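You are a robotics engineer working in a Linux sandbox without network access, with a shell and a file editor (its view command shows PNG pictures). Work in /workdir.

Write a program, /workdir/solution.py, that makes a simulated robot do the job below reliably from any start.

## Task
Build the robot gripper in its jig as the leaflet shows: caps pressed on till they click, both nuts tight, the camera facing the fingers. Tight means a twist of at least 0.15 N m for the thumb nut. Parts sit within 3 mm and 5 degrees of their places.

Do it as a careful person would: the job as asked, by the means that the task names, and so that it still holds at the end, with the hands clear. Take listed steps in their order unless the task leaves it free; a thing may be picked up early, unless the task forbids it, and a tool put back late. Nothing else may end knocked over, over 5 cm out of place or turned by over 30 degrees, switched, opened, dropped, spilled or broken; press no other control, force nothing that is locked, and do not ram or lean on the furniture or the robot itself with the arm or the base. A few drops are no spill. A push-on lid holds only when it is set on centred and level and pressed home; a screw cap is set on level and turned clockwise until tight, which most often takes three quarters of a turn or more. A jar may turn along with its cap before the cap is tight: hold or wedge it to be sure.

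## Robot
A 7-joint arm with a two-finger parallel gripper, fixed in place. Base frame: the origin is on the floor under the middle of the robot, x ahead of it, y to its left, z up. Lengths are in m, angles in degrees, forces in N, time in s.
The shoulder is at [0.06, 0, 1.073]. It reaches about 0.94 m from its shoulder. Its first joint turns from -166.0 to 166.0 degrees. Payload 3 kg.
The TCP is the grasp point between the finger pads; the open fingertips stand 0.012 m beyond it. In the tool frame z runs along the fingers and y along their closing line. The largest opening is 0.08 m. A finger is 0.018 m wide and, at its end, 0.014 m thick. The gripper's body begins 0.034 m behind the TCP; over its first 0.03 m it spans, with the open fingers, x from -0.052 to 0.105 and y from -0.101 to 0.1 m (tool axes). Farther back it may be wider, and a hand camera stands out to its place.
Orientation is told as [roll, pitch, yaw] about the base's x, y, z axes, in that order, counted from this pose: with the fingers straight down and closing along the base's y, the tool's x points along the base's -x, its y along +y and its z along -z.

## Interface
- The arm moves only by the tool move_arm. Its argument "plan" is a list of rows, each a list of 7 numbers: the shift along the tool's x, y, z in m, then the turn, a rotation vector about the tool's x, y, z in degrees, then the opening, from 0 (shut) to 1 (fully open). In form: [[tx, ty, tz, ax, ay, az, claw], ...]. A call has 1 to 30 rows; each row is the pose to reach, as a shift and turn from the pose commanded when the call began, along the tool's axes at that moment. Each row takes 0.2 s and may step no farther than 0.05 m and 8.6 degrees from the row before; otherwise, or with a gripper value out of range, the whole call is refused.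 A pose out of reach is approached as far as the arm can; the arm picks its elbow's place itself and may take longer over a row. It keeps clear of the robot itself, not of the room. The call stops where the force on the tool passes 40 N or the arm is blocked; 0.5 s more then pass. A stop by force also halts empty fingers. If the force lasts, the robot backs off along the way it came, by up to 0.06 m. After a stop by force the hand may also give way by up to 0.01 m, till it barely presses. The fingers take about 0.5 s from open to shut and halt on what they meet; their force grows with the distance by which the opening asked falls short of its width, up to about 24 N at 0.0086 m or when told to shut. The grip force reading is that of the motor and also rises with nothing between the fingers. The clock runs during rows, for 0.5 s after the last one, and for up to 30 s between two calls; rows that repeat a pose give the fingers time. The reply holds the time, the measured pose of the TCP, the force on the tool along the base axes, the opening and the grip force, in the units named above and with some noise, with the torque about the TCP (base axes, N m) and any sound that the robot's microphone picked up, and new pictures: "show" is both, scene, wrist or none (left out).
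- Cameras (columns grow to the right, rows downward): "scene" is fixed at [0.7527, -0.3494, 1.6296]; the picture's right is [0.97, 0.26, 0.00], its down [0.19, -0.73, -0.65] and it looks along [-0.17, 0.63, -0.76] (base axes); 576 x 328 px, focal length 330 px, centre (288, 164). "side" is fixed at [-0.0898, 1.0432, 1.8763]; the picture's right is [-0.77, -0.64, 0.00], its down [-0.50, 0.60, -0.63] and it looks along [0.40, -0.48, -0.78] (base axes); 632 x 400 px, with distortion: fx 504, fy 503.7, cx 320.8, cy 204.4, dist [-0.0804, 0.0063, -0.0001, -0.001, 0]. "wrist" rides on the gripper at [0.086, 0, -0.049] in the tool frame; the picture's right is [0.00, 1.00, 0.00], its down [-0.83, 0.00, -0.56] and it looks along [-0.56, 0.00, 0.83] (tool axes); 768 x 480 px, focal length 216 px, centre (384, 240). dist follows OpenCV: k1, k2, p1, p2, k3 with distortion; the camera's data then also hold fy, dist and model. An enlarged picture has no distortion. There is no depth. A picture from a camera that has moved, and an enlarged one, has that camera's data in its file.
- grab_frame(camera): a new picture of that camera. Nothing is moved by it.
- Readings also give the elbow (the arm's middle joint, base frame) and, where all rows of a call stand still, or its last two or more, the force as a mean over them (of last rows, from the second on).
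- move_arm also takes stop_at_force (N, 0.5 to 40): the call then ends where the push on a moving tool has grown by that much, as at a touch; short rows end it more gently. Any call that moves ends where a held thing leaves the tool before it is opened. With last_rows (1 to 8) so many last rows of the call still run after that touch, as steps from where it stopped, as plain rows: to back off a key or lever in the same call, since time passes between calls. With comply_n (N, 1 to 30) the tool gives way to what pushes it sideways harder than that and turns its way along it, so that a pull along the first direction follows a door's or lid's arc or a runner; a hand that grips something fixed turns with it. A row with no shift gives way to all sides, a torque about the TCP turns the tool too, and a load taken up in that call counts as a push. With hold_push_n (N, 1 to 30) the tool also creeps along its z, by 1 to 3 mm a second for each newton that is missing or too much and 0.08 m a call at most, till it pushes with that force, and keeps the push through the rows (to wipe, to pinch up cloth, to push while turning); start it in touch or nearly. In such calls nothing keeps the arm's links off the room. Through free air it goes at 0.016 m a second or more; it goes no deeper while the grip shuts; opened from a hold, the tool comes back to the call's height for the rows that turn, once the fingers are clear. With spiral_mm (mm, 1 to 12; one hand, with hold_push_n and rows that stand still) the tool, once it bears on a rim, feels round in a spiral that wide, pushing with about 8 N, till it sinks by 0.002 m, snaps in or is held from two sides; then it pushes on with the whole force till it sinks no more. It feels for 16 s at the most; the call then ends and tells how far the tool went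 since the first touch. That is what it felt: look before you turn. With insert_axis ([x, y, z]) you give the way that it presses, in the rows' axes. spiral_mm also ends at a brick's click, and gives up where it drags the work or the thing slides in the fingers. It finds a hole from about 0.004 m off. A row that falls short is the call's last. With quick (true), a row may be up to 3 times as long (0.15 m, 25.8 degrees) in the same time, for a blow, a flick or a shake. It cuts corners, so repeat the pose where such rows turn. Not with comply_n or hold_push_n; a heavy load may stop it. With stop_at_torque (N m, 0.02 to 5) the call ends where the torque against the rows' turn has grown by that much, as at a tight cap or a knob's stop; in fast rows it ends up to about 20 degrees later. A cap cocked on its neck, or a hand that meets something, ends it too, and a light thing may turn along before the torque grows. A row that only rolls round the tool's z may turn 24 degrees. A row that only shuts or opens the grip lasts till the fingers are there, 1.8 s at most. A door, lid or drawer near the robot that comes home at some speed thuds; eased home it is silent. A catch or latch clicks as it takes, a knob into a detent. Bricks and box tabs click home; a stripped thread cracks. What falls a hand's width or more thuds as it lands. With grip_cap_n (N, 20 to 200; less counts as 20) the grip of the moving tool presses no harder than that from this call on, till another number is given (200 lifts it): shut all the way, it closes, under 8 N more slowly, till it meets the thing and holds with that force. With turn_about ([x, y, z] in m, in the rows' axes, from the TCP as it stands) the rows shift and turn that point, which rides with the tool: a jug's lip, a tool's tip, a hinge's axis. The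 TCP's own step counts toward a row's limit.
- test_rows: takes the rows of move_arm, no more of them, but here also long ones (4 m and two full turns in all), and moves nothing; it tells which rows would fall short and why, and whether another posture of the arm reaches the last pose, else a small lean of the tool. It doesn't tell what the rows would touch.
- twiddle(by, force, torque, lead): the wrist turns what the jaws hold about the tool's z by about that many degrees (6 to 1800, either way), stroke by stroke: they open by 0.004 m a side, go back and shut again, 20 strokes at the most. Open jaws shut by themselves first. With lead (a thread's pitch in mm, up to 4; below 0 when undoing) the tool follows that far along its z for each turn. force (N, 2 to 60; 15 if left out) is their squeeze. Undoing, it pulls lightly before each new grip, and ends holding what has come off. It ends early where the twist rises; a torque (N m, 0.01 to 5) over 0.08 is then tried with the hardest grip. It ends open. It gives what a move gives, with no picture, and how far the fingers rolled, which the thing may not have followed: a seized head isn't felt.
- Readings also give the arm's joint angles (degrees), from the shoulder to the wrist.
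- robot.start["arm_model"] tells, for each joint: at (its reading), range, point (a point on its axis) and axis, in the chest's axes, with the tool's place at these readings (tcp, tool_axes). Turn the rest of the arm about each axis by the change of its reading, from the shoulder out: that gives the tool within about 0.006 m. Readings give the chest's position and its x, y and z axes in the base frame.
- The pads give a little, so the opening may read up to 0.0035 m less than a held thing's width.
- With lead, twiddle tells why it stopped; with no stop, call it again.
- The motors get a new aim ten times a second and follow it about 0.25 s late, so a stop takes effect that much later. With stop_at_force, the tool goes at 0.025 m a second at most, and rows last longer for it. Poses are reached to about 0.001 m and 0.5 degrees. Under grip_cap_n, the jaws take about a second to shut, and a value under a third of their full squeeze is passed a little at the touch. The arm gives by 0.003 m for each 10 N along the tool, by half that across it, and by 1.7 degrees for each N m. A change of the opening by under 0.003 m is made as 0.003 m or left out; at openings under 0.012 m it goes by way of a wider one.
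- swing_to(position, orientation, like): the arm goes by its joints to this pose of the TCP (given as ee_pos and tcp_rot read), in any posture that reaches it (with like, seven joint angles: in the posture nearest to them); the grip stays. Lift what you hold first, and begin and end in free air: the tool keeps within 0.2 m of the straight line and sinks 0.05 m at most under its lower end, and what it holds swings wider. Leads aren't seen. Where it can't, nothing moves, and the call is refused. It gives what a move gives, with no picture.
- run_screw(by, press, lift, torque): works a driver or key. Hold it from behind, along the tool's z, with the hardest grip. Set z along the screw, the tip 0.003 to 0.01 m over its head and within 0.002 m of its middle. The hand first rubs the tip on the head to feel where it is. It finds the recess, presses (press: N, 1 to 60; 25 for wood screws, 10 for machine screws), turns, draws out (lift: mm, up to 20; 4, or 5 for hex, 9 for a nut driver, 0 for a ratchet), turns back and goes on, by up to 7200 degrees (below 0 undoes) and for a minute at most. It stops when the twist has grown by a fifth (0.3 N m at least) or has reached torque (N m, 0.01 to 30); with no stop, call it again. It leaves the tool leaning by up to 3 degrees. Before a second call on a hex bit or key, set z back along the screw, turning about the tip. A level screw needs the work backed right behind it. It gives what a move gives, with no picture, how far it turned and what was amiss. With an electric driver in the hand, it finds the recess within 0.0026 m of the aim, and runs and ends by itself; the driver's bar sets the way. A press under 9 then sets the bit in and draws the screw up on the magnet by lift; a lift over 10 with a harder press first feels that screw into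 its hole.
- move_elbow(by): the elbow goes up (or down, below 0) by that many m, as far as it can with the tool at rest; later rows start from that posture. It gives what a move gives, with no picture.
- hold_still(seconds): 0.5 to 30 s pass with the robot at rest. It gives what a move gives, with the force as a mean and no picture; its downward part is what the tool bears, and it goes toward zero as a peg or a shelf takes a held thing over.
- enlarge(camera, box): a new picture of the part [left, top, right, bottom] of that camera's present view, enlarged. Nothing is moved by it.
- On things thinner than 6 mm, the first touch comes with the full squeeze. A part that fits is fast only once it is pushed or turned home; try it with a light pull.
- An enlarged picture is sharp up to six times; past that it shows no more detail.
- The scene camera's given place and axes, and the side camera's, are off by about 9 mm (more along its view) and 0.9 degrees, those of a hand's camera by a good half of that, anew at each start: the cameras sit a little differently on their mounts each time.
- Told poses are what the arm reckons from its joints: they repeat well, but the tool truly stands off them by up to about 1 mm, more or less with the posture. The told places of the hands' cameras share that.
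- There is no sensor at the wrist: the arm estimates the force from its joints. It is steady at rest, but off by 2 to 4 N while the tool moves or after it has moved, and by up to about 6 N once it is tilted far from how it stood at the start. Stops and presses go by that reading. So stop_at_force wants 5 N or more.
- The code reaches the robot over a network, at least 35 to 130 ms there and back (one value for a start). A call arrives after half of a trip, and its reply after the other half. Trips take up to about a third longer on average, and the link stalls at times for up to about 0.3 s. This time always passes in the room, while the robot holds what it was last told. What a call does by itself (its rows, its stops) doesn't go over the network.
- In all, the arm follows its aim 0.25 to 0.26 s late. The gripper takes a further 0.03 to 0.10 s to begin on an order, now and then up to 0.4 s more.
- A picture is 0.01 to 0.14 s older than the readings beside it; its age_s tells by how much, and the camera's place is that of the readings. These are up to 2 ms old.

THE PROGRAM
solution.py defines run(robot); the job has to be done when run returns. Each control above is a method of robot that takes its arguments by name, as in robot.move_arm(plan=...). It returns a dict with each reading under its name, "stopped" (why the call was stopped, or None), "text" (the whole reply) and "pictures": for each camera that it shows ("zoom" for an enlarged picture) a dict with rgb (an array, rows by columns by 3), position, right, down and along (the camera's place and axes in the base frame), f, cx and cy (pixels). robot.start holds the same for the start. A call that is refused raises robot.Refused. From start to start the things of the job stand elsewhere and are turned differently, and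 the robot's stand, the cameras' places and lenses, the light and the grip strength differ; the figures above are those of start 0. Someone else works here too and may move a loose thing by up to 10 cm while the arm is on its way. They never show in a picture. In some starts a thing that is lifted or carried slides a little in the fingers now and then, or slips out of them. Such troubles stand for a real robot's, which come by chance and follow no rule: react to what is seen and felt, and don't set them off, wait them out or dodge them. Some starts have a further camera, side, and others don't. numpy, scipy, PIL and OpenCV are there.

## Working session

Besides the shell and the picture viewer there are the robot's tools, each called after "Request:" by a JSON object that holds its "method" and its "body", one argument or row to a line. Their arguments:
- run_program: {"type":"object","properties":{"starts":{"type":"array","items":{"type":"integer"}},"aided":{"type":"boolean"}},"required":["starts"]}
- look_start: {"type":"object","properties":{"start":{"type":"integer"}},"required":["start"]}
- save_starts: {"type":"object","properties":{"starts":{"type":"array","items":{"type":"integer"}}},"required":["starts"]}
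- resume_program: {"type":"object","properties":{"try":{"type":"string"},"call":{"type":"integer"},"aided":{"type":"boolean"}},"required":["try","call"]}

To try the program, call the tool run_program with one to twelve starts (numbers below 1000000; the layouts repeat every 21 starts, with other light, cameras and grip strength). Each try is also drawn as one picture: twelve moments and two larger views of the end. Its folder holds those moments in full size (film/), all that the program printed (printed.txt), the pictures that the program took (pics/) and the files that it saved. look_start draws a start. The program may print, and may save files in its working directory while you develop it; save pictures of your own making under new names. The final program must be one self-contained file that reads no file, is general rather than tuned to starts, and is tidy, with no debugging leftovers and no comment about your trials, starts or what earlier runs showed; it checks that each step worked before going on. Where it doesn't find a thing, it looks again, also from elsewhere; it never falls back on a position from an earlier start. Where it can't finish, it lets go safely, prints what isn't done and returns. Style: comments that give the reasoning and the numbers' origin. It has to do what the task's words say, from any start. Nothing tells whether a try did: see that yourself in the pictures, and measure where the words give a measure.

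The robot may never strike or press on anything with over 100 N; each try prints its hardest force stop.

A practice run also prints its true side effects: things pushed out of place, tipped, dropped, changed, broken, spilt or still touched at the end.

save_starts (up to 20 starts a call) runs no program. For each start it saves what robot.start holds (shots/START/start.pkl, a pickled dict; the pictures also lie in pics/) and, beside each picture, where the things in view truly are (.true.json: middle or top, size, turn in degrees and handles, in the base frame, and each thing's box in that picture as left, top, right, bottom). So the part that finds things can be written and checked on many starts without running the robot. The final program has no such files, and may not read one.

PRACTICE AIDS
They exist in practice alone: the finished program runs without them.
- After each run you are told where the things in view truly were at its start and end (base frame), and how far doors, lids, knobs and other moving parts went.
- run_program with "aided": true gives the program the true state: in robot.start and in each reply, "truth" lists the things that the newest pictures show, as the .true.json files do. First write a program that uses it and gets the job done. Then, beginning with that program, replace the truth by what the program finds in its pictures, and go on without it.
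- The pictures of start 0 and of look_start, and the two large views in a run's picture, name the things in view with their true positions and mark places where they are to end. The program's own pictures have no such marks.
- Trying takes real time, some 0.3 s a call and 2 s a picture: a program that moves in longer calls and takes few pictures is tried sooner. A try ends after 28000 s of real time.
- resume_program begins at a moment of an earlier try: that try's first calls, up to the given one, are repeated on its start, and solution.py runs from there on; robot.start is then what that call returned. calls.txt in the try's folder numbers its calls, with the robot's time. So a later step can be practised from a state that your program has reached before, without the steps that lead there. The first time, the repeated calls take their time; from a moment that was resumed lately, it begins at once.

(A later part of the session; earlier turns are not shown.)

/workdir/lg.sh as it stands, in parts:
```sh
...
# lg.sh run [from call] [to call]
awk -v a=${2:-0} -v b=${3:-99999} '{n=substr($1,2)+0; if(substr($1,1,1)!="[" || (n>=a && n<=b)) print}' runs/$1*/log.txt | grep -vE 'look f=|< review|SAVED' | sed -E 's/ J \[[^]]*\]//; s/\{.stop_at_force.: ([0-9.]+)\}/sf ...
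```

View /workdir/v/a.png

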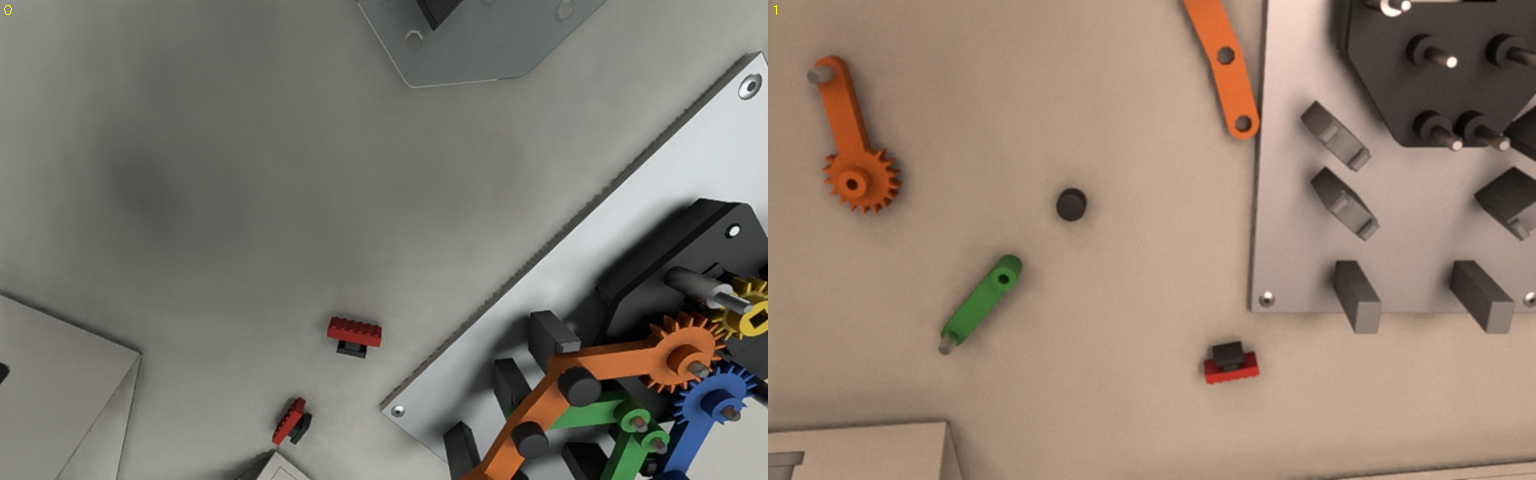

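```bash
cd /workdir; grep -h -A1 '< check' runs/021_start*/log.txt runs/022_start4/log.txt | grep -v '^--' | paste - - | sed -E 's/\[[0-9]+ [0-9]+\]//g; s/cpu [0-9.]+//; s/err.*//; s/ +/ /g' | sort | cut -c1-130 | awk 'NR%2==0'; echo; grep -h -A1 '< refit [a-z]' runs/021_start*/log.txt runs/022_start4/log.txt | grep '< refit [a-z]' | sed -E 's/.*< refit ([a-z ]+) [0-9.]+ .*, ([0-9.]+)\) cpu.*/\1 \2/' | sort | awk '{k=$0; sub(/ [0-9.]+$/,"",k); a[k]=a[k]" "$NF} END{for(k in a) print k":"a[k]}' | cut -c1-150; cp -r src src_v1
```

```text
 < check cap of the left gear link -> True 	 fit sup 0.99 share 0.80 n 159 x [0.18 0.01 0.28 0.18 0.2 0. ] 
 < check cap of the left guide link -> True 	 fit sup 0.99 share 0.82 n 168 x [ 0.23 0.12 -0.25 -0.1 1.01 0. ] 
 < check cap of the left guide link -> True 	 fit sup 1.00 share 0.87 n 177 x [0.67 0.04 0.05 0.05 0.44 0. ] 
 < check cap of the right gear link -> True 	 fit sup 0.99 share 0.77 n 160 x [-0.11 -0.22 0.69 -0.18 -0.19 0. ] 
 < check cap of the right guide link -> True 	 fit sup 0.97 share 0.81 n 158 x [ 0.24 0.26 0.1 -0.49 0.39 0. ] 
 < check cap of the right guide link -> True 	 fit sup 0.99 share 0.82 n 167 x [-0.07 0.14 0.14 -0.65 0.13 0. ] 
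 < check frame -> True 	 fit sup 0.74 share 0.73 n 512 x [-0.05 0.3 0.31 -0.06 0.07 0.02] 
 < check frame -> True 	 fit sup 0.88 share 0.86 n 599 x [ 0.19 0.37 0.46 -0.19 0.05 -0.07] 
 < check left finger -> True 	 fit sup 0.87 share 0.85 n 290 x [-0.01 0.95 0.56 0.29 0.07 0.22] 
 < check left finger -> True 	 fit sup 0.92 share 0.90 n 371 x [-0.46 -0.01 0.32 0.17 -0.22 0.42] 
 < check left gear link -> True 	 fit sup 0.89 share 0.82 n 577 x [ 0.17 -0.2 -0.04 0.14 -0.09 0.25] 
 < check left guide link -> True 	 fit sup 0.91 share 0.92 n 393 x [ 0.21 0.04 0.26 -0.29 0.09 0.3 ] 
 < check left guide link -> True 	 fit sup 0.96 share 0.94 n 401 x [-0.29 0.24 0.19 -0.22 0.04 0.13] 
 < check pinion -> True 	 fit sup 0.79 share 0.81 n 565 x [-0.53 -0.17 1.2 0.41 -0.15 0.02] 
 < check pinion -> True 	 fit sup 0.86 share 0.79 n 556 x [-0.35 -0.52 1.77 0.78 -0.35 -0.44] 
 < check right finger -> True 	 fit sup 0.91 share 0.87 n 354 x [-0.21 0.34 0.42 0.02 -0.38 -0.36] 
 < check right gear link -> True 	 fit sup 0.83 share 0.74 n 504 x [-0.15 0.15 0.33 0.09 -0.11 0.29] 
 < check right gear link -> True 	 fit sup 0.87 share 0.79 n 513 x [ 0.07 0.24 0.08 0.18 -0.11 -0.17] 
 < check right guide link -> True 	 fit sup 0.95 share 0.92 n 390 x [0.16 0.06 0.25 0.12 0.03 0.24] 
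 < check right pad -> True 	 fit sup 0.75 share 0.72 n 439 x [-0.29 -0.81 1.24 0.37 -1.3 -0.35] 
 < check servo -> True 	 fit sup 0.73 share 0.77 n 397 x [ 0.17 -0.5 0.77 -0.59 0.23 0.23] 
 < check servo -> True 	 fit sup 0.75 share 0.83 n 421 x [ 0.34 -0.61 0.9 -0.64 -0.26 -0.79] 

orange gear link: 0.79 0.80 0.85 0.90 0.91 0.94
blue gear link: 0.77 0.82 0.82 0.86 0.92 0.92 0.94 0.95
pinion: 0.04 0.71 0.75 0.81 0.81 0.83 0.84 0.87 0.89 0.89
servo: 0.39 0.41 0.41 0.42 0.45 0.89 0.93 0.93 0.94 0.95 0.96 0.97
orange finger: 0.93 0.94 0.97 0.97 0.98 0.98
cap: 0.88 0.95 0.99 1.00 1.00 1.00 1.00 1.00 1.00 1.00 1.00 1.00 1.00 1.00 1.00 1.00 1.00 1.00 1.00 1.00 1.00 1.00 1.00 1.00 1.00 1.00 1.00 1.00 1.00 
pad: 0.69 0.71 0.80 0.85 0.86 0.86 0.87 0.87 0.87 0.89 0.91 0.91 0.92 0.92 0.93 0.93 0.93 0.94 0.94 0.94 0.95 0.95 0.95 0.96 0.96 0.96 0.97 0.97 0.97 
nut: 0.89 0.96 0.97 0.99
frame: 0.76 0.79 0.81 0.86 0.87 0.88 0.88 0.92
guide link: 0.92 0.93 0.93 0.94 0.94 0.96 0.97 0.97 0.99 0.99 0.99 0.99 0.99 0.99 1.00 1.00
cover: 0.92 0.98
blue finger: 0.91 0.91 0.93 0.93 0.94 0.95 0.95 0.95 0.97 0.97
```

```bash
cd /workdir; ls; wc -l src/*.py; cat src/00_head.py src/10_geom.py src/20_shapes.py
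```

```text
build.sh
cal.pkl
cal0.npy
cal_a.py
dev.py
devwrap.py
jigs.pkl
lg.sh
lib0.py
meas.py
mk.py
mont.py
pfit.pkl
pfit.py
pics
pmodels.py
probes
r1.py
rf.py
runs
shots
solution.py
src
src_v1
start0
t1.py
t10.py
t11.py
t12.py
t13.py
t2.py
t3.py
t4.py
t5.py
t6.py
t7.py
t8.py
t9.py
truth.py
v
   10 src/00_head.py
  173 src/10_geom.py
  146 src/20_shapes.py
  147 src/30_fit.py
  106 src/40_arm.py
   57 src/50_find.py
  155 src/55_parts.py
  102 src/57_kinds.py
  141 src/60_plan.py
  185 src/70_bench.py
  238 src/80_job.py
 1460 total
import collections
import functools
import math

import cv2
import numpy as np
from scipy.spatial import ConvexHull
from scipy.spatial.transform import Rotation


# ---------------------------------------------------------------- poses
# Inside the program lengths are in mm and angles in degrees; a pose is a 4 x 4 matrix.

def pose(x=0.0, y=0.0, z=0.0, yaw=0.0):
    c, s = math.cos(math.radians(yaw)), math.sin(math.radians(yaw))
    return np.array([[c, -s, 0, x], [s, c, 0, y], [0, 0, 1, z], [0, 0, 0, 1.0]])


def twist(v):
    """The pose of a shift v[:3] and a rotation vector v[3:]."""
    T = np.eye(4)
    T[:3, :3] = cv2.Rodrigues(np.radians(np.asarray(v[3:6], float)))[0]
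    T[:3, 3] = v[:3]
    return T


def untwist(T):
    return np.r_[T[:3, 3], Rotation.from_matrix(T[:3, :3]).as_rotvec(degrees=True)]


def inv(T):
    out = np.eye(4)
    out[:3, :3] = T[:3, :3].T
    out[:3, 3] = -T[:3, :3].T @ T[:3, 3]
    return out


def apply(T, points):
    return np.asarray(points, float) @ T[:3, :3].T + T[:3, 3]


def wrap(angle, period=360.0):
    return (angle + period / 2) % period - period / 2


def yaw_of(T):
    return math.degrees(math.atan2(T[1, 0], T[0, 0]))


def tilt_of(T):
    return math.degrees(math.acos(np.clip(T[2, 2], -1, 1)))


def heading(angle):
    return np.array([math.cos(math.radians(angle)), math.sin(math.radians(angle))])


# ---------------------------------------------------------------- shapes
# A shape is a set of convex solids, each given by its corner points, and of rims (the edges of holes).

def ring(x, y, r, n=24, phase=0.0):
    a = np.radians(phase + np.arange(n) * 360.0 / n)
    return np.c_[x + r * np.cos(a), y + r * np.sin(a)]


def rect(x0, x1, y0, y1):
    return np.array([[x0, y0], [x1, y0], [x1, y1], [x0, y1]], float)


def rounded(outline, r):
    """A counter-clockwise convex outline with its corners rounded to radius r."""
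    outline, out = np.asarray(outline, float), []
    for k, p in enumerate(outline):
        d0, d1 = p - outline[k - 1], outline[(k + 1) % len(outline)] - p
        a0 = math.degrees(math.atan2(-d0[0], d0[1]))
        turn = (math.degrees(math.atan2(-d1[0], d1[1])) - a0) % 360
        centre = p - heading(a0 + turn / 2) * r / math.cos(math.radians(turn / 2))
        out += [centre + r * heading(a0 + turn * t) for t in np.linspace(0, 1, 6)]
    return np.array(out)


def level(outline, z):
    return np.c_[outline, np.full(len(outline), float(z))]


def prism(outline, z0, z1):
    return np.r_[level(outline, z0), level(outline, z1)]


def box(x0, x1, y0, y1, z0, z1):
    return prism(rect(x0, x1, y0, y1), z0, z1)


def rod(x, y, r, z0, z1):
    return prism(ring(x, y, r), z0, z1)


def pin(x, y, r, z0, z1, taper, bevel):
    """A rod whose last `taper` mm narrow by `bevel` mm all round."""
    return np.r_[rod(x, y, r, z0, z1 - taper), level(ring(x, y, r - bevel), z1)]


def lying_rod(r, y0, y1, z):
    return rod(0, z, r, y0, y1)[:, [0, 2, 1]]


class Shape:
    """Solids and rims, with their edges cut into samples that can be looked for in a picture."""

    def __init__(self, solids, rims=()):
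        self.colours = [colour for colour, _ in solids]
        self.solids = [np.asarray(points, float) for _, points in solids]
        self.corners = np.concatenate(self.solids + list(rims))
        self.centres = np.array([(s.min(0) + s.max(0)) / 2 for s in self.solids])
        self.radii = np.array([np.linalg.norm(s - c, axis=1).max() for s, c in zip(self.solids, self.centres)])
        self.planes, edges, first = [], [], 0
        for k, points in enumerate(self.solids):
            hull = ConvexHull(points)
            self.planes.append(np.unique(hull.equations.round(5), axis=0))
            normals = hull.equations[:, :3]
            for i, neighbours in enumerate(hull.neighbors):
                for corner, j in enumerate(neighbours):
                    if j > i and normals[i] @ normals[j] < 0.9999:
                        a, b = np.delete(hull.simplices[i], corner) + first
                        edges.append((a, b, k, normals[i], normals[j]))
            first += len(points)
        for rim in rims:
            for i, p in enumerate(rim):
                j = (i + 1) % len(rim)
                inward = np.cross([0, 0, 1], rim[j] - p)
                edges.append((first + i, first + j, -1, np.array([0, 0, 1.0]), inward / np.linalg.norm(inward)))
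            first += len(rim)
        self._sample(*(np.array(column) for column in zip(*edges)))

    def _sample(self, a, b, owner, n1, n2):
        length = np.linalg.norm(self.corners[b] - self.corners[a], axis=1)
        step = np.clip(np.ptp(self.corners, axis=0).max() / 90, 0.5, 1.5)
        count = np.maximum(1, np.round(length / step)).astype(int)
        e = np.repeat(np.arange(len(a)), count)
        t = (np.concatenate([np.arange(n) for n in count]) + 0.5) / count[e]
        a, b, owner, n1, n2 = a[e], b[e], owner[e], n1[e], n2[e]
        along = self.corners[b] - self.corners[a]
        points = self.corners[a] + along * t[:, None]
        # Where two solids join flush, or one is sunk in the other, there is no edge to be seen.
        cos = (n1 * n2).sum(1, keepdims=True)
        sin = np.sqrt(np.maximum(1 - cos ** 2, 1e-6))
        covered1 = self.contains(points + 0.1 * n1 - 0.1 * (n2 - cos * n1) / sin)
        covered2 = self.contains(points + 0.1 * n2 - 0.1 * (n1 - cos * n2) / sin)
        crease = (covered1 ^ covered2) & self.contains(points + 0.1 * (n1 + n2))
        keep = (owner < 0) | ~(covered1 | covered2) | crease
        self.ends, self.share, self.owner = np.c_[a, b][keep], t[keep], owner[keep]
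        self.points, self.tangents = points[keep], (along / length[e, None])[keep]
        self.n1, self.n2, self.crease = n1[keep], n2[keep], crease[keep]
        self.sharp = cos[keep, 0] < 0.8      # flatter edges belong to a round face and show only in outline

    def contains(self, points, margin=0.0):
        inside = np.zeros(len(points), bool)
        for planes, centre, radius in zip(self.planes, self.centres, self.radii):
            near = np.flatnonzero(((points - centre) ** 2).sum(1) < (radius + margin) ** 2)
            inside[near] |= (points[near] @ planes[:, :3].T + planes[:, 3]).max(1) < margin
        return inside

    def hides(self, eye, points, margin):
        """Which points does this shape, grown by margin, hide from the eye?"""
        rays = points - eye
        reach = np.linalg.norm(rays, axis=1)
        rays = rays / reach[:, None]
        offsets = self.centres - eye
        near = (offsets ** 2).sum(1) - (rays @ offsets.T) ** 2 < (self.radii + abs(margin)) ** 2
        hidden = np.zeros(len(points), bool)
        for k in np.flatnonzero(near.any(0)):
            if self.colours[k] == "clear":
                continue
            i = np.flatnonzero(near[:, k] & ~hidden)
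            planes = self.planes[k]
            slope = rays[i] @ planes[:, :3].T
            cut = (margin - planes[:, :3] @ eye - planes[:, 3]) / np.where(np.abs(slope) < 1e-9, 1e-9, slope)
            enter = np.where(slope <= -1e-9, cut, 0).max(1)
            leave = np.where(slope > -1e-9, cut, np.inf).min(1)
            hidden[i] = (enter < leave) & (enter < reach[i] - 0.3 - 3 * max(margin, 0))
        return hidden


# ---------------------------------------------------------------- the kit
# All sizes were measured from close pictures of the parts. The jig's axes: origin on the table between the two
# gear pivots, y toward the fingertips, x toward the orange side. A part's origin lies in its underside.

LINK = 55.0                                  # from a link's pivot to its pin
LINK_ANGLE = 50.0                            # the angle at which the jig's cradles hold the right-hand links
GEAR_PIVOT, GUIDE_PIVOT = (18.0, 0.0), (10.0, 34.0)
STUD = (42.5, -22.0)
JIG_PINS = ((-40.0, -50.0), (42.0, -50.0))
SLOT = (23.1, 83.5)                          # the middle of a finger's T-slot, from its first hole


def mirrored(points, side):
    return np.asarray(points, float) * (side, 1, 1)


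def jig_shape():
    solids = [("grey", box(-83.9, 83.9, -101, 148.8, 0, 8.3)), ("grey", box(-15.9, 15.9, 22, 42, 8.3, 31.4))]
    for side, (x, y) in zip((-1, 1), JIG_PINS):
        solids += [("grey", box(x - 7.85, x + 7.85, -57.7, 3.7, 8.3, 31.4)),
                   ("steel", pin(x, y, 3, 31.4, 40.8, 2.2, 1.1)),
                   ("grey", mirrored(box(27.25, 38.75, 116.4, 133.7, 8.3, 63), side))]
        for pivot in (GEAR_PIVOT, GUIDE_PIVOT):
            cradle = [box(-5.8, 5.8, -12.2, 12.2, 8.3, 52.8)]
            cradle += [np.r_[box(-5.2, 5.2, 7.75 * s, 12.2 * s, 52.8, 58.1),
                             level(rect(-5.2, 5.2, 8.6 * s, 11.3 * s), 59.3)] for s in (-1, 1)]
            T = pose(*pivot, 0, LINK_ANGLE) @ pose(53.05)
            solids += [("grey", mirrored(apply(T, points), side)) for points in cradle]
    return Shape(solids)


def plate_outline(back):
    return rounded([(-50.95, back), (50.95, back), (50.95, 2), (21, 44.9), (-21, 44.9), (-50.95, 2)], 5.35)


def frame_shape():
    solids = [("black", prism(plate_outline(-60), 0, 8)), ("black", box(-15.6, 15.6, -59.4, -50.75, 8, 29.6)),
              ("steel", lying_rod(12.1, -73.9, -59.4, 16.3)), ("steel", lying_rod(15.95, -81.6, -73.9, 16.3))]
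    for side in (-1, 1):
        for x, y in (GEAR_PIVOT, GUIDE_PIVOT):
            solids += [("black", rod(side * x, y, 6.95, 8, 21.4)), ("steel", pin(side * x, y, 3, 21.4, 49, 2.2, 1.15))]
        x, y = STUD
        solids += [("steel", rod(side * x, y, 4.95, 8, 42)), ("steel", pin(side * x, y, 2.45, 42, 59, 1.4, 1))]
    holes = [level(ring(x, y, 3.4, 8, 22.5), 8) for x, y in JIG_PINS]
    return Shape(solids, holes + [level(rect(-12.4, 28.4, -40.4, -19.6), 8)])


def servo_shape():
    case = np.r_[level(rect(-18.8, 18.8, -8.85, 8.85), 0), box(-19.8, 19.8, -9.85, 9.85, 1.5, 37.75)]
    shaft = np.r_[box(7, 13, -3, 3, 39.3, 48.5), level(rect(8, 12, -2, 2), 50.1)]
    return Shape([("black", case), ("black", box(-25.8, 25.8, -8.8, 8.8, 26.5, 29)),
                  ("black", rod(10, 0, 6.85, 37.75, 39.3)), ("yellow", shaft)])


def teeth(colour, angles, root, pitch, height):
    """Teeth of module 2 that reach 1.8 mm past the pitch circle."""
    flank = np.array([(root - 1, 1.8), (pitch, 1.2), (pitch + 1.8, 0.48)])
    return [(colour, apply(pose(yaw=a), prism(np.r_[flank, flank * (1, -1)], 0, height))) for a in angles]


def pinion_shape():
    solids = [("yellow", rod(0, 0, 9.5, 0, 9.9)), ("yellow", rod(0, 0, 8, 9.9, 18.7))]
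    return Shape(solids + teeth("yellow", range(0, 360, 30), 9.5, 12, 8.6), [level(rect(-3.3, 3.3, -3.3, 3.3), 18.7)])


def link_shape(colour, tooth_angles=()):
    solids = [(colour, prism(np.r_[ring(0, 0, 6.95), ring(LINK, 0, 6.95)], 0, 9.75)),
              (colour, rod(0, 0, 7.03, 9.75, 20)), ("steel", pin(LINK, 0, 4, 9.75, 27, 2.1, 1.2))]
    if tooth_angles:
        solids += [(colour, rod(0, 0, 15.4, 0, 9.75))] + teeth(colour, tooth_angles, 15.4, 18, 9.5)
    return Shape(solids, [level(ring(0, 0, 3.15), 20)])


def finger_shape(colour, side):
    """The blue finger (side 1) or its mirror image, the orange one (side -1)."""
    solids = [prism(np.r_[ring(0, 0, 8), ring(8, 34, 8)], 0, 10),
              prism(np.r_[ring(8, 34, 8), ring(21.35, 66.4, 8)], 0, 10),
              box(13.55, 29.4, 66.4, 100.4, 0, 3), box(13.55, 20.15, 66.4, 100.4, 3, 16.9)]
    for end, s in ((66.4, -1), (100.4, 1)):
        solids += [box(20.15, 26, end, SLOT[1] + 9.3 * s, 3, 16.9), box(26, 29.4, end, SLOT[1] + 5.3 * s, 3, 16.9)]
    holes = [level(ring(side * x, y, 4.7, 8, 22.5), 10) for x, y in ((0, 0), (8, 34))]
    return Shape([(colour, mirrored(points, side)) for points in solids], holes)


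def pad_shape():
    """The origin is under the middle of the T-foot; the ribbed red face looks along -x."""
    foot = np.r_[box(-2.45, 2.45, -9, 9, 2, 18), box(-1.6, 1.6, -7.8, 7.8, 0, 20)]
    ribs = [("red", box(-13.65, -13.2, y - 1.05, y + 1.05, 1, 19)) for y in np.linspace(-12.5, 12.5, 6)]
    return Shape([("red", box(-13.2, -6.9, -15.7, 15.7, 0.5, 19.5)), ("black", box(-6.9, -2.45, -4.05, 4.05, 0, 20)),
                  ("black", foot)] + ribs)


def cap_shape():
    return Shape([("black", np.r_[rod(0, 0, 7.97, 0, 10.8), level(ring(0, 0, 7.65), 11.55),
                                  level(ring(0, 0, 6.9), 11.9)])])


def cover_shape():
    holes = [level(ring(side * x, y, r, 8, 22.5), 5.9) for side in (-1, 1)
             for (x, y), r in ((GEAR_PIVOT, 3.9), (GUIDE_PIVOT, 3.9), (STUD, 3.3))]
    return Shape([("clear", prism(plate_outline(-42), 0, 5.9)), ("black", box(-12.8, 12.8, 8.2, 25.85, 5.9, 19.85))],
                 holes + [level(rect(-6.4, 6.4, 12.65, 21.4), 19.85)])


def camera_shape():
    """The lens looks along y."""
    case = [level(rounded(rect(-14.95 + inset, 14.95 - inset, -9 + inset, 9 - inset), 2.02 - inset), z)
            for inset, rise in ((2, 0), (1, 0.27), (0.27, 1), (0, 2)) for z in (11.85 + rise, 36.1 - rise)]
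    peg = np.r_[level(rect(-5.2, 5.2, -3.1, 3.1), 0), box(-6, 6, -4, 4, 1.5, 11.85)]
    return Shape([("teal", np.concatenate(case)), ("black", lying_rod(7.9, 9, 14.8, 24.1)), ("black", peg)])


def nut_shape():
    """Shiny brass: the top looks yellow from anywhere, the sides may be almost black."""
    wheel = np.r_[rod(0, 0, 10.8, 3.9, 12.7), rod(0, 0, 10.1, 3.2, 13.5)]
    return Shape([("brass", wheel), ("brass", rod(0, 0, 6.3, 0, 3.2)), ("yellow", rod(0, 0, 9.9, 13.1, 13.3))],
                 [level(ring(0, 0, 2.7), 13.5)])


def holder_shape():
    """A small stand that is screwed to the table and takes no part in the job."""
    return Shape([("grey", box(-34.9, 34.9, -19.85, 19.85, 0, 7.55)), ("grey", box(-13.95, 13.95, -10.9, 10.9, 7.55, 21.7))],
                 [level(rect(-6.6, 6.6, -4.6, 4.6), 21.7)])


def board_shape(width):
    """A sheet 297 mm high (A3 or A4) that leans back by 30 degrees; the origin is under its lower edge."""
    strips = [box(-width / 2, width / 2, 0, 2, z, z + 27) for z in range(0, 297, 27)]
    return Shape([("white", apply(twist([0, 0, 6, -30, 0, 0]), strip)) for strip in strips])


def spool_shape():
    return Shape([("black", rod(0, 0, 100, z, z + 4)) for z in (0, 64, 128)] + [("white", rod(0, 0, 90, 4, 128))])


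@functools.lru_cache(maxsize=64)
def jaws_shape(width):
    """The robot's own fingers at this opening and the body behind them, in the tool's axes."""
    tip = [np.r_[level(rect(-8.75, 8.75, 0, 8.15), -5.45), level(rect(-5.75, 5.75, 0, 10.9), 12)],
           np.r_[level(rect(-9.85, 9.85, 8.15, 14.2), -5.45), level(rect(-5.8, 5.8, 10.9, 14.95), 12)],
           np.r_[level(rect(-9.85, 9.85, 8.15, 14.2), -5.45), level(rect(-10.15, 10.15, 19.2, 27.9), -26)]]
    return Shape([(colour, (points + (0, width / 2, 0)) * (1, side, 1))
                  for side in (-1, 1) for colour, points in zip(("black", "grey", "grey"), tip)]
                 + [("grey", box(-20, 20, -100, 100, -60, -34.3))])
```

```bash
cd /workdir; cat src/30_fit.py src/40_arm.py
```

```text
# ---------------------------------------------------------------- fitting shapes to pictures

class Picture:
    """A picture of the hand's camera, with the tool's pose, the camera's pose and the jaws' opening at that moment."""

    def __init__(self, data, tool, mount, width):
        self.rgb, self.f, self.cx, self.cy = data["rgb"], data["f"], data["cx"] - 0.5, data["cy"] - 0.5
        self.tool, self.camera, self.width = tool, tool @ mount, width
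        self.size = np.array(self.rgb.shape[1::-1])
        self._blurred = {}

    def blurred(self, sigma):
        """The picture with its shadows lifted (black parts have edges too) and blurred by about sigma pixels."""
        step = max(0, round(2 * math.log2(max(sigma, 0.1))))
        if step not in self._blurred:
            lifted = np.sqrt((self.rgb.astype(np.float32) + 8) / 263)
            self._blurred[step] = cv2.GaussianBlur(lifted, (0, 0), 0.9 * 2 ** (step / 2))
        return self._blurred[step]

    def pixels(self, seen):
        """Where points given in the camera's axes lie in the picture."""
        return seen[..., :2] * (self.f / np.maximum(seen[..., 2:], 1.0)) + (self.cx, self.cy)

    def project(self, points):
        return self.pixels(apply(inv(self.camera), points))

    def on_level(self, u, v, z):
        """Where the rays through these pixels meet the height z."""
        rays = np.stack([u - self.cx, v - self.cy, self.f + 0 * u], -1) @ self.camera[:3, :3].T
        return self.camera[:3, 3] + rays * (z - self.camera[2, 3]) / np.minimum(rays[..., 2:], -1.0)

    def inside(self, uv, margin=0.0):
        return ((uv >= margin) & (uv <= self.size - 1 - margin)).all(-1)


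def sample(image, uv):
    """The image's colours at an array of positions."""
    flat = uv.reshape(-1, 2).astype(np.float32)
    grid = np.r_[flat, np.zeros((-len(flat) % 1024, 2), np.float32)].reshape(-1, 1024, 2)
    out = cv2.remap(image, grid, None, cv2.INTER_LINEAR, borderMode=cv2.BORDER_REPLICATE)
    return out.reshape(grid.shape[0] * 1024, -1)[:len(flat)].reshape(*uv.shape[:-1], -1)


class Edges:
    """The edge samples of a shape that a picture should show. T and the blockers' poses are in the camera's axes."""

    def __init__(self, picture, shape, T, blockers=(), most=700):
        eye = inv(T)[:3, 3]
        view = eye - shape.points
        view /= np.linalg.norm(view, axis=1, keepdims=True)
        a, b = (shape.n1 * view).sum(1), (shape.n2 * view).sum(1)
        i = np.flatnonzero(np.where(shape.sharp, np.maximum(a, b) > 0.05, a * b < 0))
        seen = apply(T, shape.points[i])
        i = i[(seen[:, 2] > 20) & picture.inside(picture.pixels(seen), 4)]
        i = i[~shape.hides(eye, shape.points[i], -0.03)]
        for other, U in blockers:
            back = inv(U)
            i = i[~other.hides(back[:3, 3], apply(back @ T, shape.points[i]), 0.3)]
        if len(i) > most:
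            i = i[np.linspace(0, len(i) - 1, most).astype(int)]
        self.picture, self.T, self.points = picture, T, shape.points[i]
        self.outline = (a * b < 0)[i] & ~shape.crease[i]
        self.tangents = shape.tangents[i]
        self.aim(T)

    def aim(self, T):
        seen = apply(T, self.points)
        self.uv = self.picture.pixels(seen)
        along = self.picture.pixels(seen + 0.1 * self.tangents @ T[:3, :3].T) - self.uv
        self.along = along / np.maximum(np.linalg.norm(along, axis=1, keepdims=True), 1e-9)
        self.across = self.along[:, ::-1] * (1, -1)
        self.scale = self.picture.f / float(np.median(seen[:, 2])) if len(seen) else 1.0     # pixels per mm

    def match(self, reach):
        """Look across each sample, up to reach mm, for the nearest clear step in colour."""
        span = max(reach * self.scale, 2.5)
        step = max(span / 10, 0.8)
        n = int(span / step) + 2
        offsets = np.arange(-n, n + 1) * step
        line = self.uv[:, None] + offsets[:, None] * self.across[:, None]
        image = self.picture.blurred(step * 0.8)
        profile = sum(sample(image, line + side * 1.8 * step * self.along[:, None]) for side in (-1, 0, 1)) / 3
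        slope = np.linalg.norm(profile[:, 2:] - profile[:, :-2], axis=2)
        mid, rows = slope[:, 1:-1], np.arange(len(slope))
        floor = max(0.008, 2.0 * float(np.percentile(slope, 25)))
        peak = (mid >= slope[:, :-2]) & (mid > slope[:, 2:]) & (mid > floor)
        score = peak * np.sqrt(mid) * np.exp(-0.7 * (offsets[2:-2] / span) ** 2)
        k = score.argmax(1)
        left, top, right = slope[rows, k], slope[rows, k + 1], slope[rows, k + 2]
        shift = offsets[k + 2] + step * np.clip(0.5 * (right - left) / np.maximum(2 * top - left - right, 1e-9), -1, 1)
        self.found = self.uv + shift[:, None] * self.across
        self.weight = peak[rows, k] * np.clip(top / (floor + 0.04), 0, 1) * np.where(self.outline, 1.0, 0.5)

    def misses(self, T):
        """By how many mm each sample misses the step that was found for it."""
        return ((self.picture.pixels(apply(T, self.points)) - self.found) * self.across).sum(1) / self.scale


class Fit:
    """Moves shapes until their edges lie on the pictures' edges.

    sights: (picture, shape, place, blockers), where place(x) is the shape's pose in the camera's axes.
    spread: how far each of the unknowns x may be from zero. reaches: the search widths in mm, wide to narrow.
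    Results: x; support, the share of the outline that was found where it should be; count, how many samples were.
    """

    def __init__(self, sights, spread, reaches=(2.0, 1.2, 0.7, 0.45), start=None):
        spread = np.asarray(spread, float)
        free = np.flatnonzero(spread > 0)
        x = np.zeros(len(spread)) if start is None else np.array(start, float)
        prior = np.diag(1 / spread[free] ** 2)
        normal, self.support, self.share, self.count = prior, 0.0, 0.0, 0
        every = [None] * len(sights)
        for reach in reaches:
            for k, (picture, shape, place, blockers) in enumerate(sights):
                T = place(x)
                if every[k] is None or np.abs(untwist(inv(every[k].T) @ T)).max() > 1.5:
                    every[k] = Edges(picture, shape, T, blockers)
                every[k].aim(T)
            self.seen = [(edges, sight[2]) for edges, sight in zip(every, sights) if len(edges.points) > 5]
            if not self.seen:
                break
            for edges, _ in self.seen:
                edges.match(reach)
            weight = np.concatenate([edges.weight for edges, _ in self.seen])
            width = np.concatenate([np.full(len(edges.points), max(reach / 3, 0.7 / edges.scale))
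                                    for edges, _ in self.seen])
            base = self._misses(x)
            slopes = np.stack([(self._misses(x + 0.01 * np.eye(len(x))[k]) - base) / 0.01 for k in free], 1)
            move = np.zeros(len(free))
            for _ in range(6):
                # Neighbouring samples err alike, so each counts as only a part of a measurement.
                w = 0.3 * weight / width ** 2 / (1 + ((base + slopes @ move) / width) ** 2) ** 2
                normal = slopes.T @ (w[:, None] * slopes) + prior
                move = -np.linalg.solve(normal, slopes.T @ (w * base) + prior @ x[free])
            x[free] += move
            outline = np.concatenate([edges.outline for edges, _ in self.seen])
            hit = (weight > 0) & (np.abs(self._misses(x)) < np.maximum(0.3, 1.4 * width))
            self.support = float(hit[outline].sum() / max(outline.sum(), 1))
            self.share, self.count = float(hit.mean()), int(hit.sum())
        self.x, self.error = x, np.zeros(len(x))
        self.error[free] = np.sqrt(np.diag(np.linalg.inv(normal)))

    def _misses(self, x):
        return np.concatenate([edges.misses(place(x)) for edges, place in self.seen])


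# ---------------------------------------------------------------- the arm and its camera

DOWN = np.diag([-1.0, 1, -1, 1])             # fingers straight down, the camera on the -x side
SHOULDER = np.array([60.0, 0, 1073])
TIP = 11.8                                   # from the TCP to the fingertips, found by touching the table


def tool_pose(x, y, z, yaw, pitch=0.0):
    """With a positive pitch the camera's side of the hand is raised."""
    return pose(x, y, z, yaw) @ twist([0, 0, 0, 0, pitch, 0]) @ DOWN


def shifted(T, x=0.0, y=0.0, z=0.0):
    return pose(x, y, z) @ T


def azimuth(point):
    return math.degrees(math.atan2(point[1] - SHOULDER[1], point[0] - SHOULDER[0]))


def unpack(T):
    """A tool pose as place, lean (a level rotation vector) and yaw counted from the way out from the shoulder.

    The last joint has its dead sector near -135 degrees, so the yaw runs from there and no blend crosses it.
    """
    axis = np.cross([0, 0, 1], -T[:3, 2])
    lean = axis / max(np.linalg.norm(axis), 1e-9) * tilt_of(T @ DOWN)
    yaw = yaw_of(twist([0, 0, 0, *-lean]) @ T @ DOWN) - azimuth(T[:3, 3])
    return np.r_[T[:3, 3], lean[:2], wrap(yaw - 45) + 45]


def pack(v):
    return twist([*v[:5], 0]) @ pose(yaw=v[5] + azimuth(v)) @ DOWN


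def between(A, B, step=44.0, turn=7.5):
    """The poses on the way from A to B, spaced to stay under the limits for a row."""
    a, b = unpack(A), unpack(B)
    angle = np.linalg.norm(b[3:5] - a[3:5]) + abs(b[5] + azimuth(b) - a[5] - azimuth(a))
    n = max(1, math.ceil(np.linalg.norm(b[:3] - a[:3]) / step), math.ceil(angle / turn))
    yaws = np.linspace(a[5] + azimuth(a), b[5] + azimuth(b), n + 1)
    return [pack([*v[:5], yaw - azimuth(v)]) for v, yaw in zip(np.linspace(a, b, n + 1), yaws)][1:]


def told_pose(data):
    T = np.eye(4)
    u, _, vt = np.linalg.svd(np.stack([data["right"], data["down"], data["along"]], 1))
    T[:3, :3], T[:3, 3] = u @ vt, 1000 * np.asarray(data["position"])
    return T


class Arm:
    """Moves the tool to poses in the base frame and takes pictures with the hand's camera."""

    def __init__(self, robot):
        self.robot = robot
        self.note(robot.start)
        self.opening = min(self.width, 80.0)
        self.lens = robot.start["pictures"]["wrist"]
        self.told_mount = inv(self.T) @ told_pose(self.lens)
        self.mount = self.told_mount

    def note(self, reply):
        self.reply, self.stopped = reply, reply.get("stopped")
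        self.T = np.eye(4)
        self.T[:3, :3] = Rotation.from_euler("xyz", reply["tcp_rot"], degrees=True).as_matrix() @ DOWN[:3, :3]
        self.T[:3, 3] = 1000 * np.asarray(reply["ee_pos"])
        self.width, self.force = 1000 * reply["width"], np.array(reply["wrist_force"])

    def rows(self, poses):
        steps = [untwist(inv(self.T) @ T) for T in poses]
        return [[float(v) for v in (*(s[:3] / 1000), *s[3:], self.opening / 80)] for s in steps]

    def follow(self, poses, **options):
        """Rows count from the measured pose, which takes out the arm's standing error. False if stopped."""
        for first in range(0, len(poses), 22):       # 22 rows turn by less than half a turn
            self.note(self.robot.move_arm(plan=self.rows(poses[first:first + 22]), **options))
            if self.stopped:
                return False
        return True

    def go(self, T):
        """A plain move through free air. The last pose is repeated so that the arm is at rest for a picture."""
        return self.follow(between(self.T, T) + [T, T])

    def feel(self, T, step, force):
        """A slow move, `step` mm a row, that ends at a push of this many N. False if it did."""
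        return self.follow(between(self.T, T, step, step) + [T], stop_at_force=force)

    def grip(self, opening):
        self.opening = float(np.clip(opening, 0, 80))
        self.follow([self.T])

    def look(self, points=None):
        """A picture that is enlarged as far as it can be with all these points in it."""
        whole = Picture(self.lens, self.T, self.mount, self.width)
        low, high = np.zeros(2), whole.size
        if points is not None:
            uv = np.clip(whole.project(points), low, high)
            low, high = uv.min(0), uv.max(0)
        half = whole.size / 2 * np.clip(((high - low) / whole.size).max(), 1 / 6, 1)    # sharp up to six times
        middle = np.clip((low + high) / 2, half, whole.size - half)
        reply = self.robot.enlarge(camera="wrist", box=[float(v) for v in (*(middle - half), *(middle + half))])
        return Picture(reply["pictures"]["zoom"], self.T, self.mount, self.width)
```

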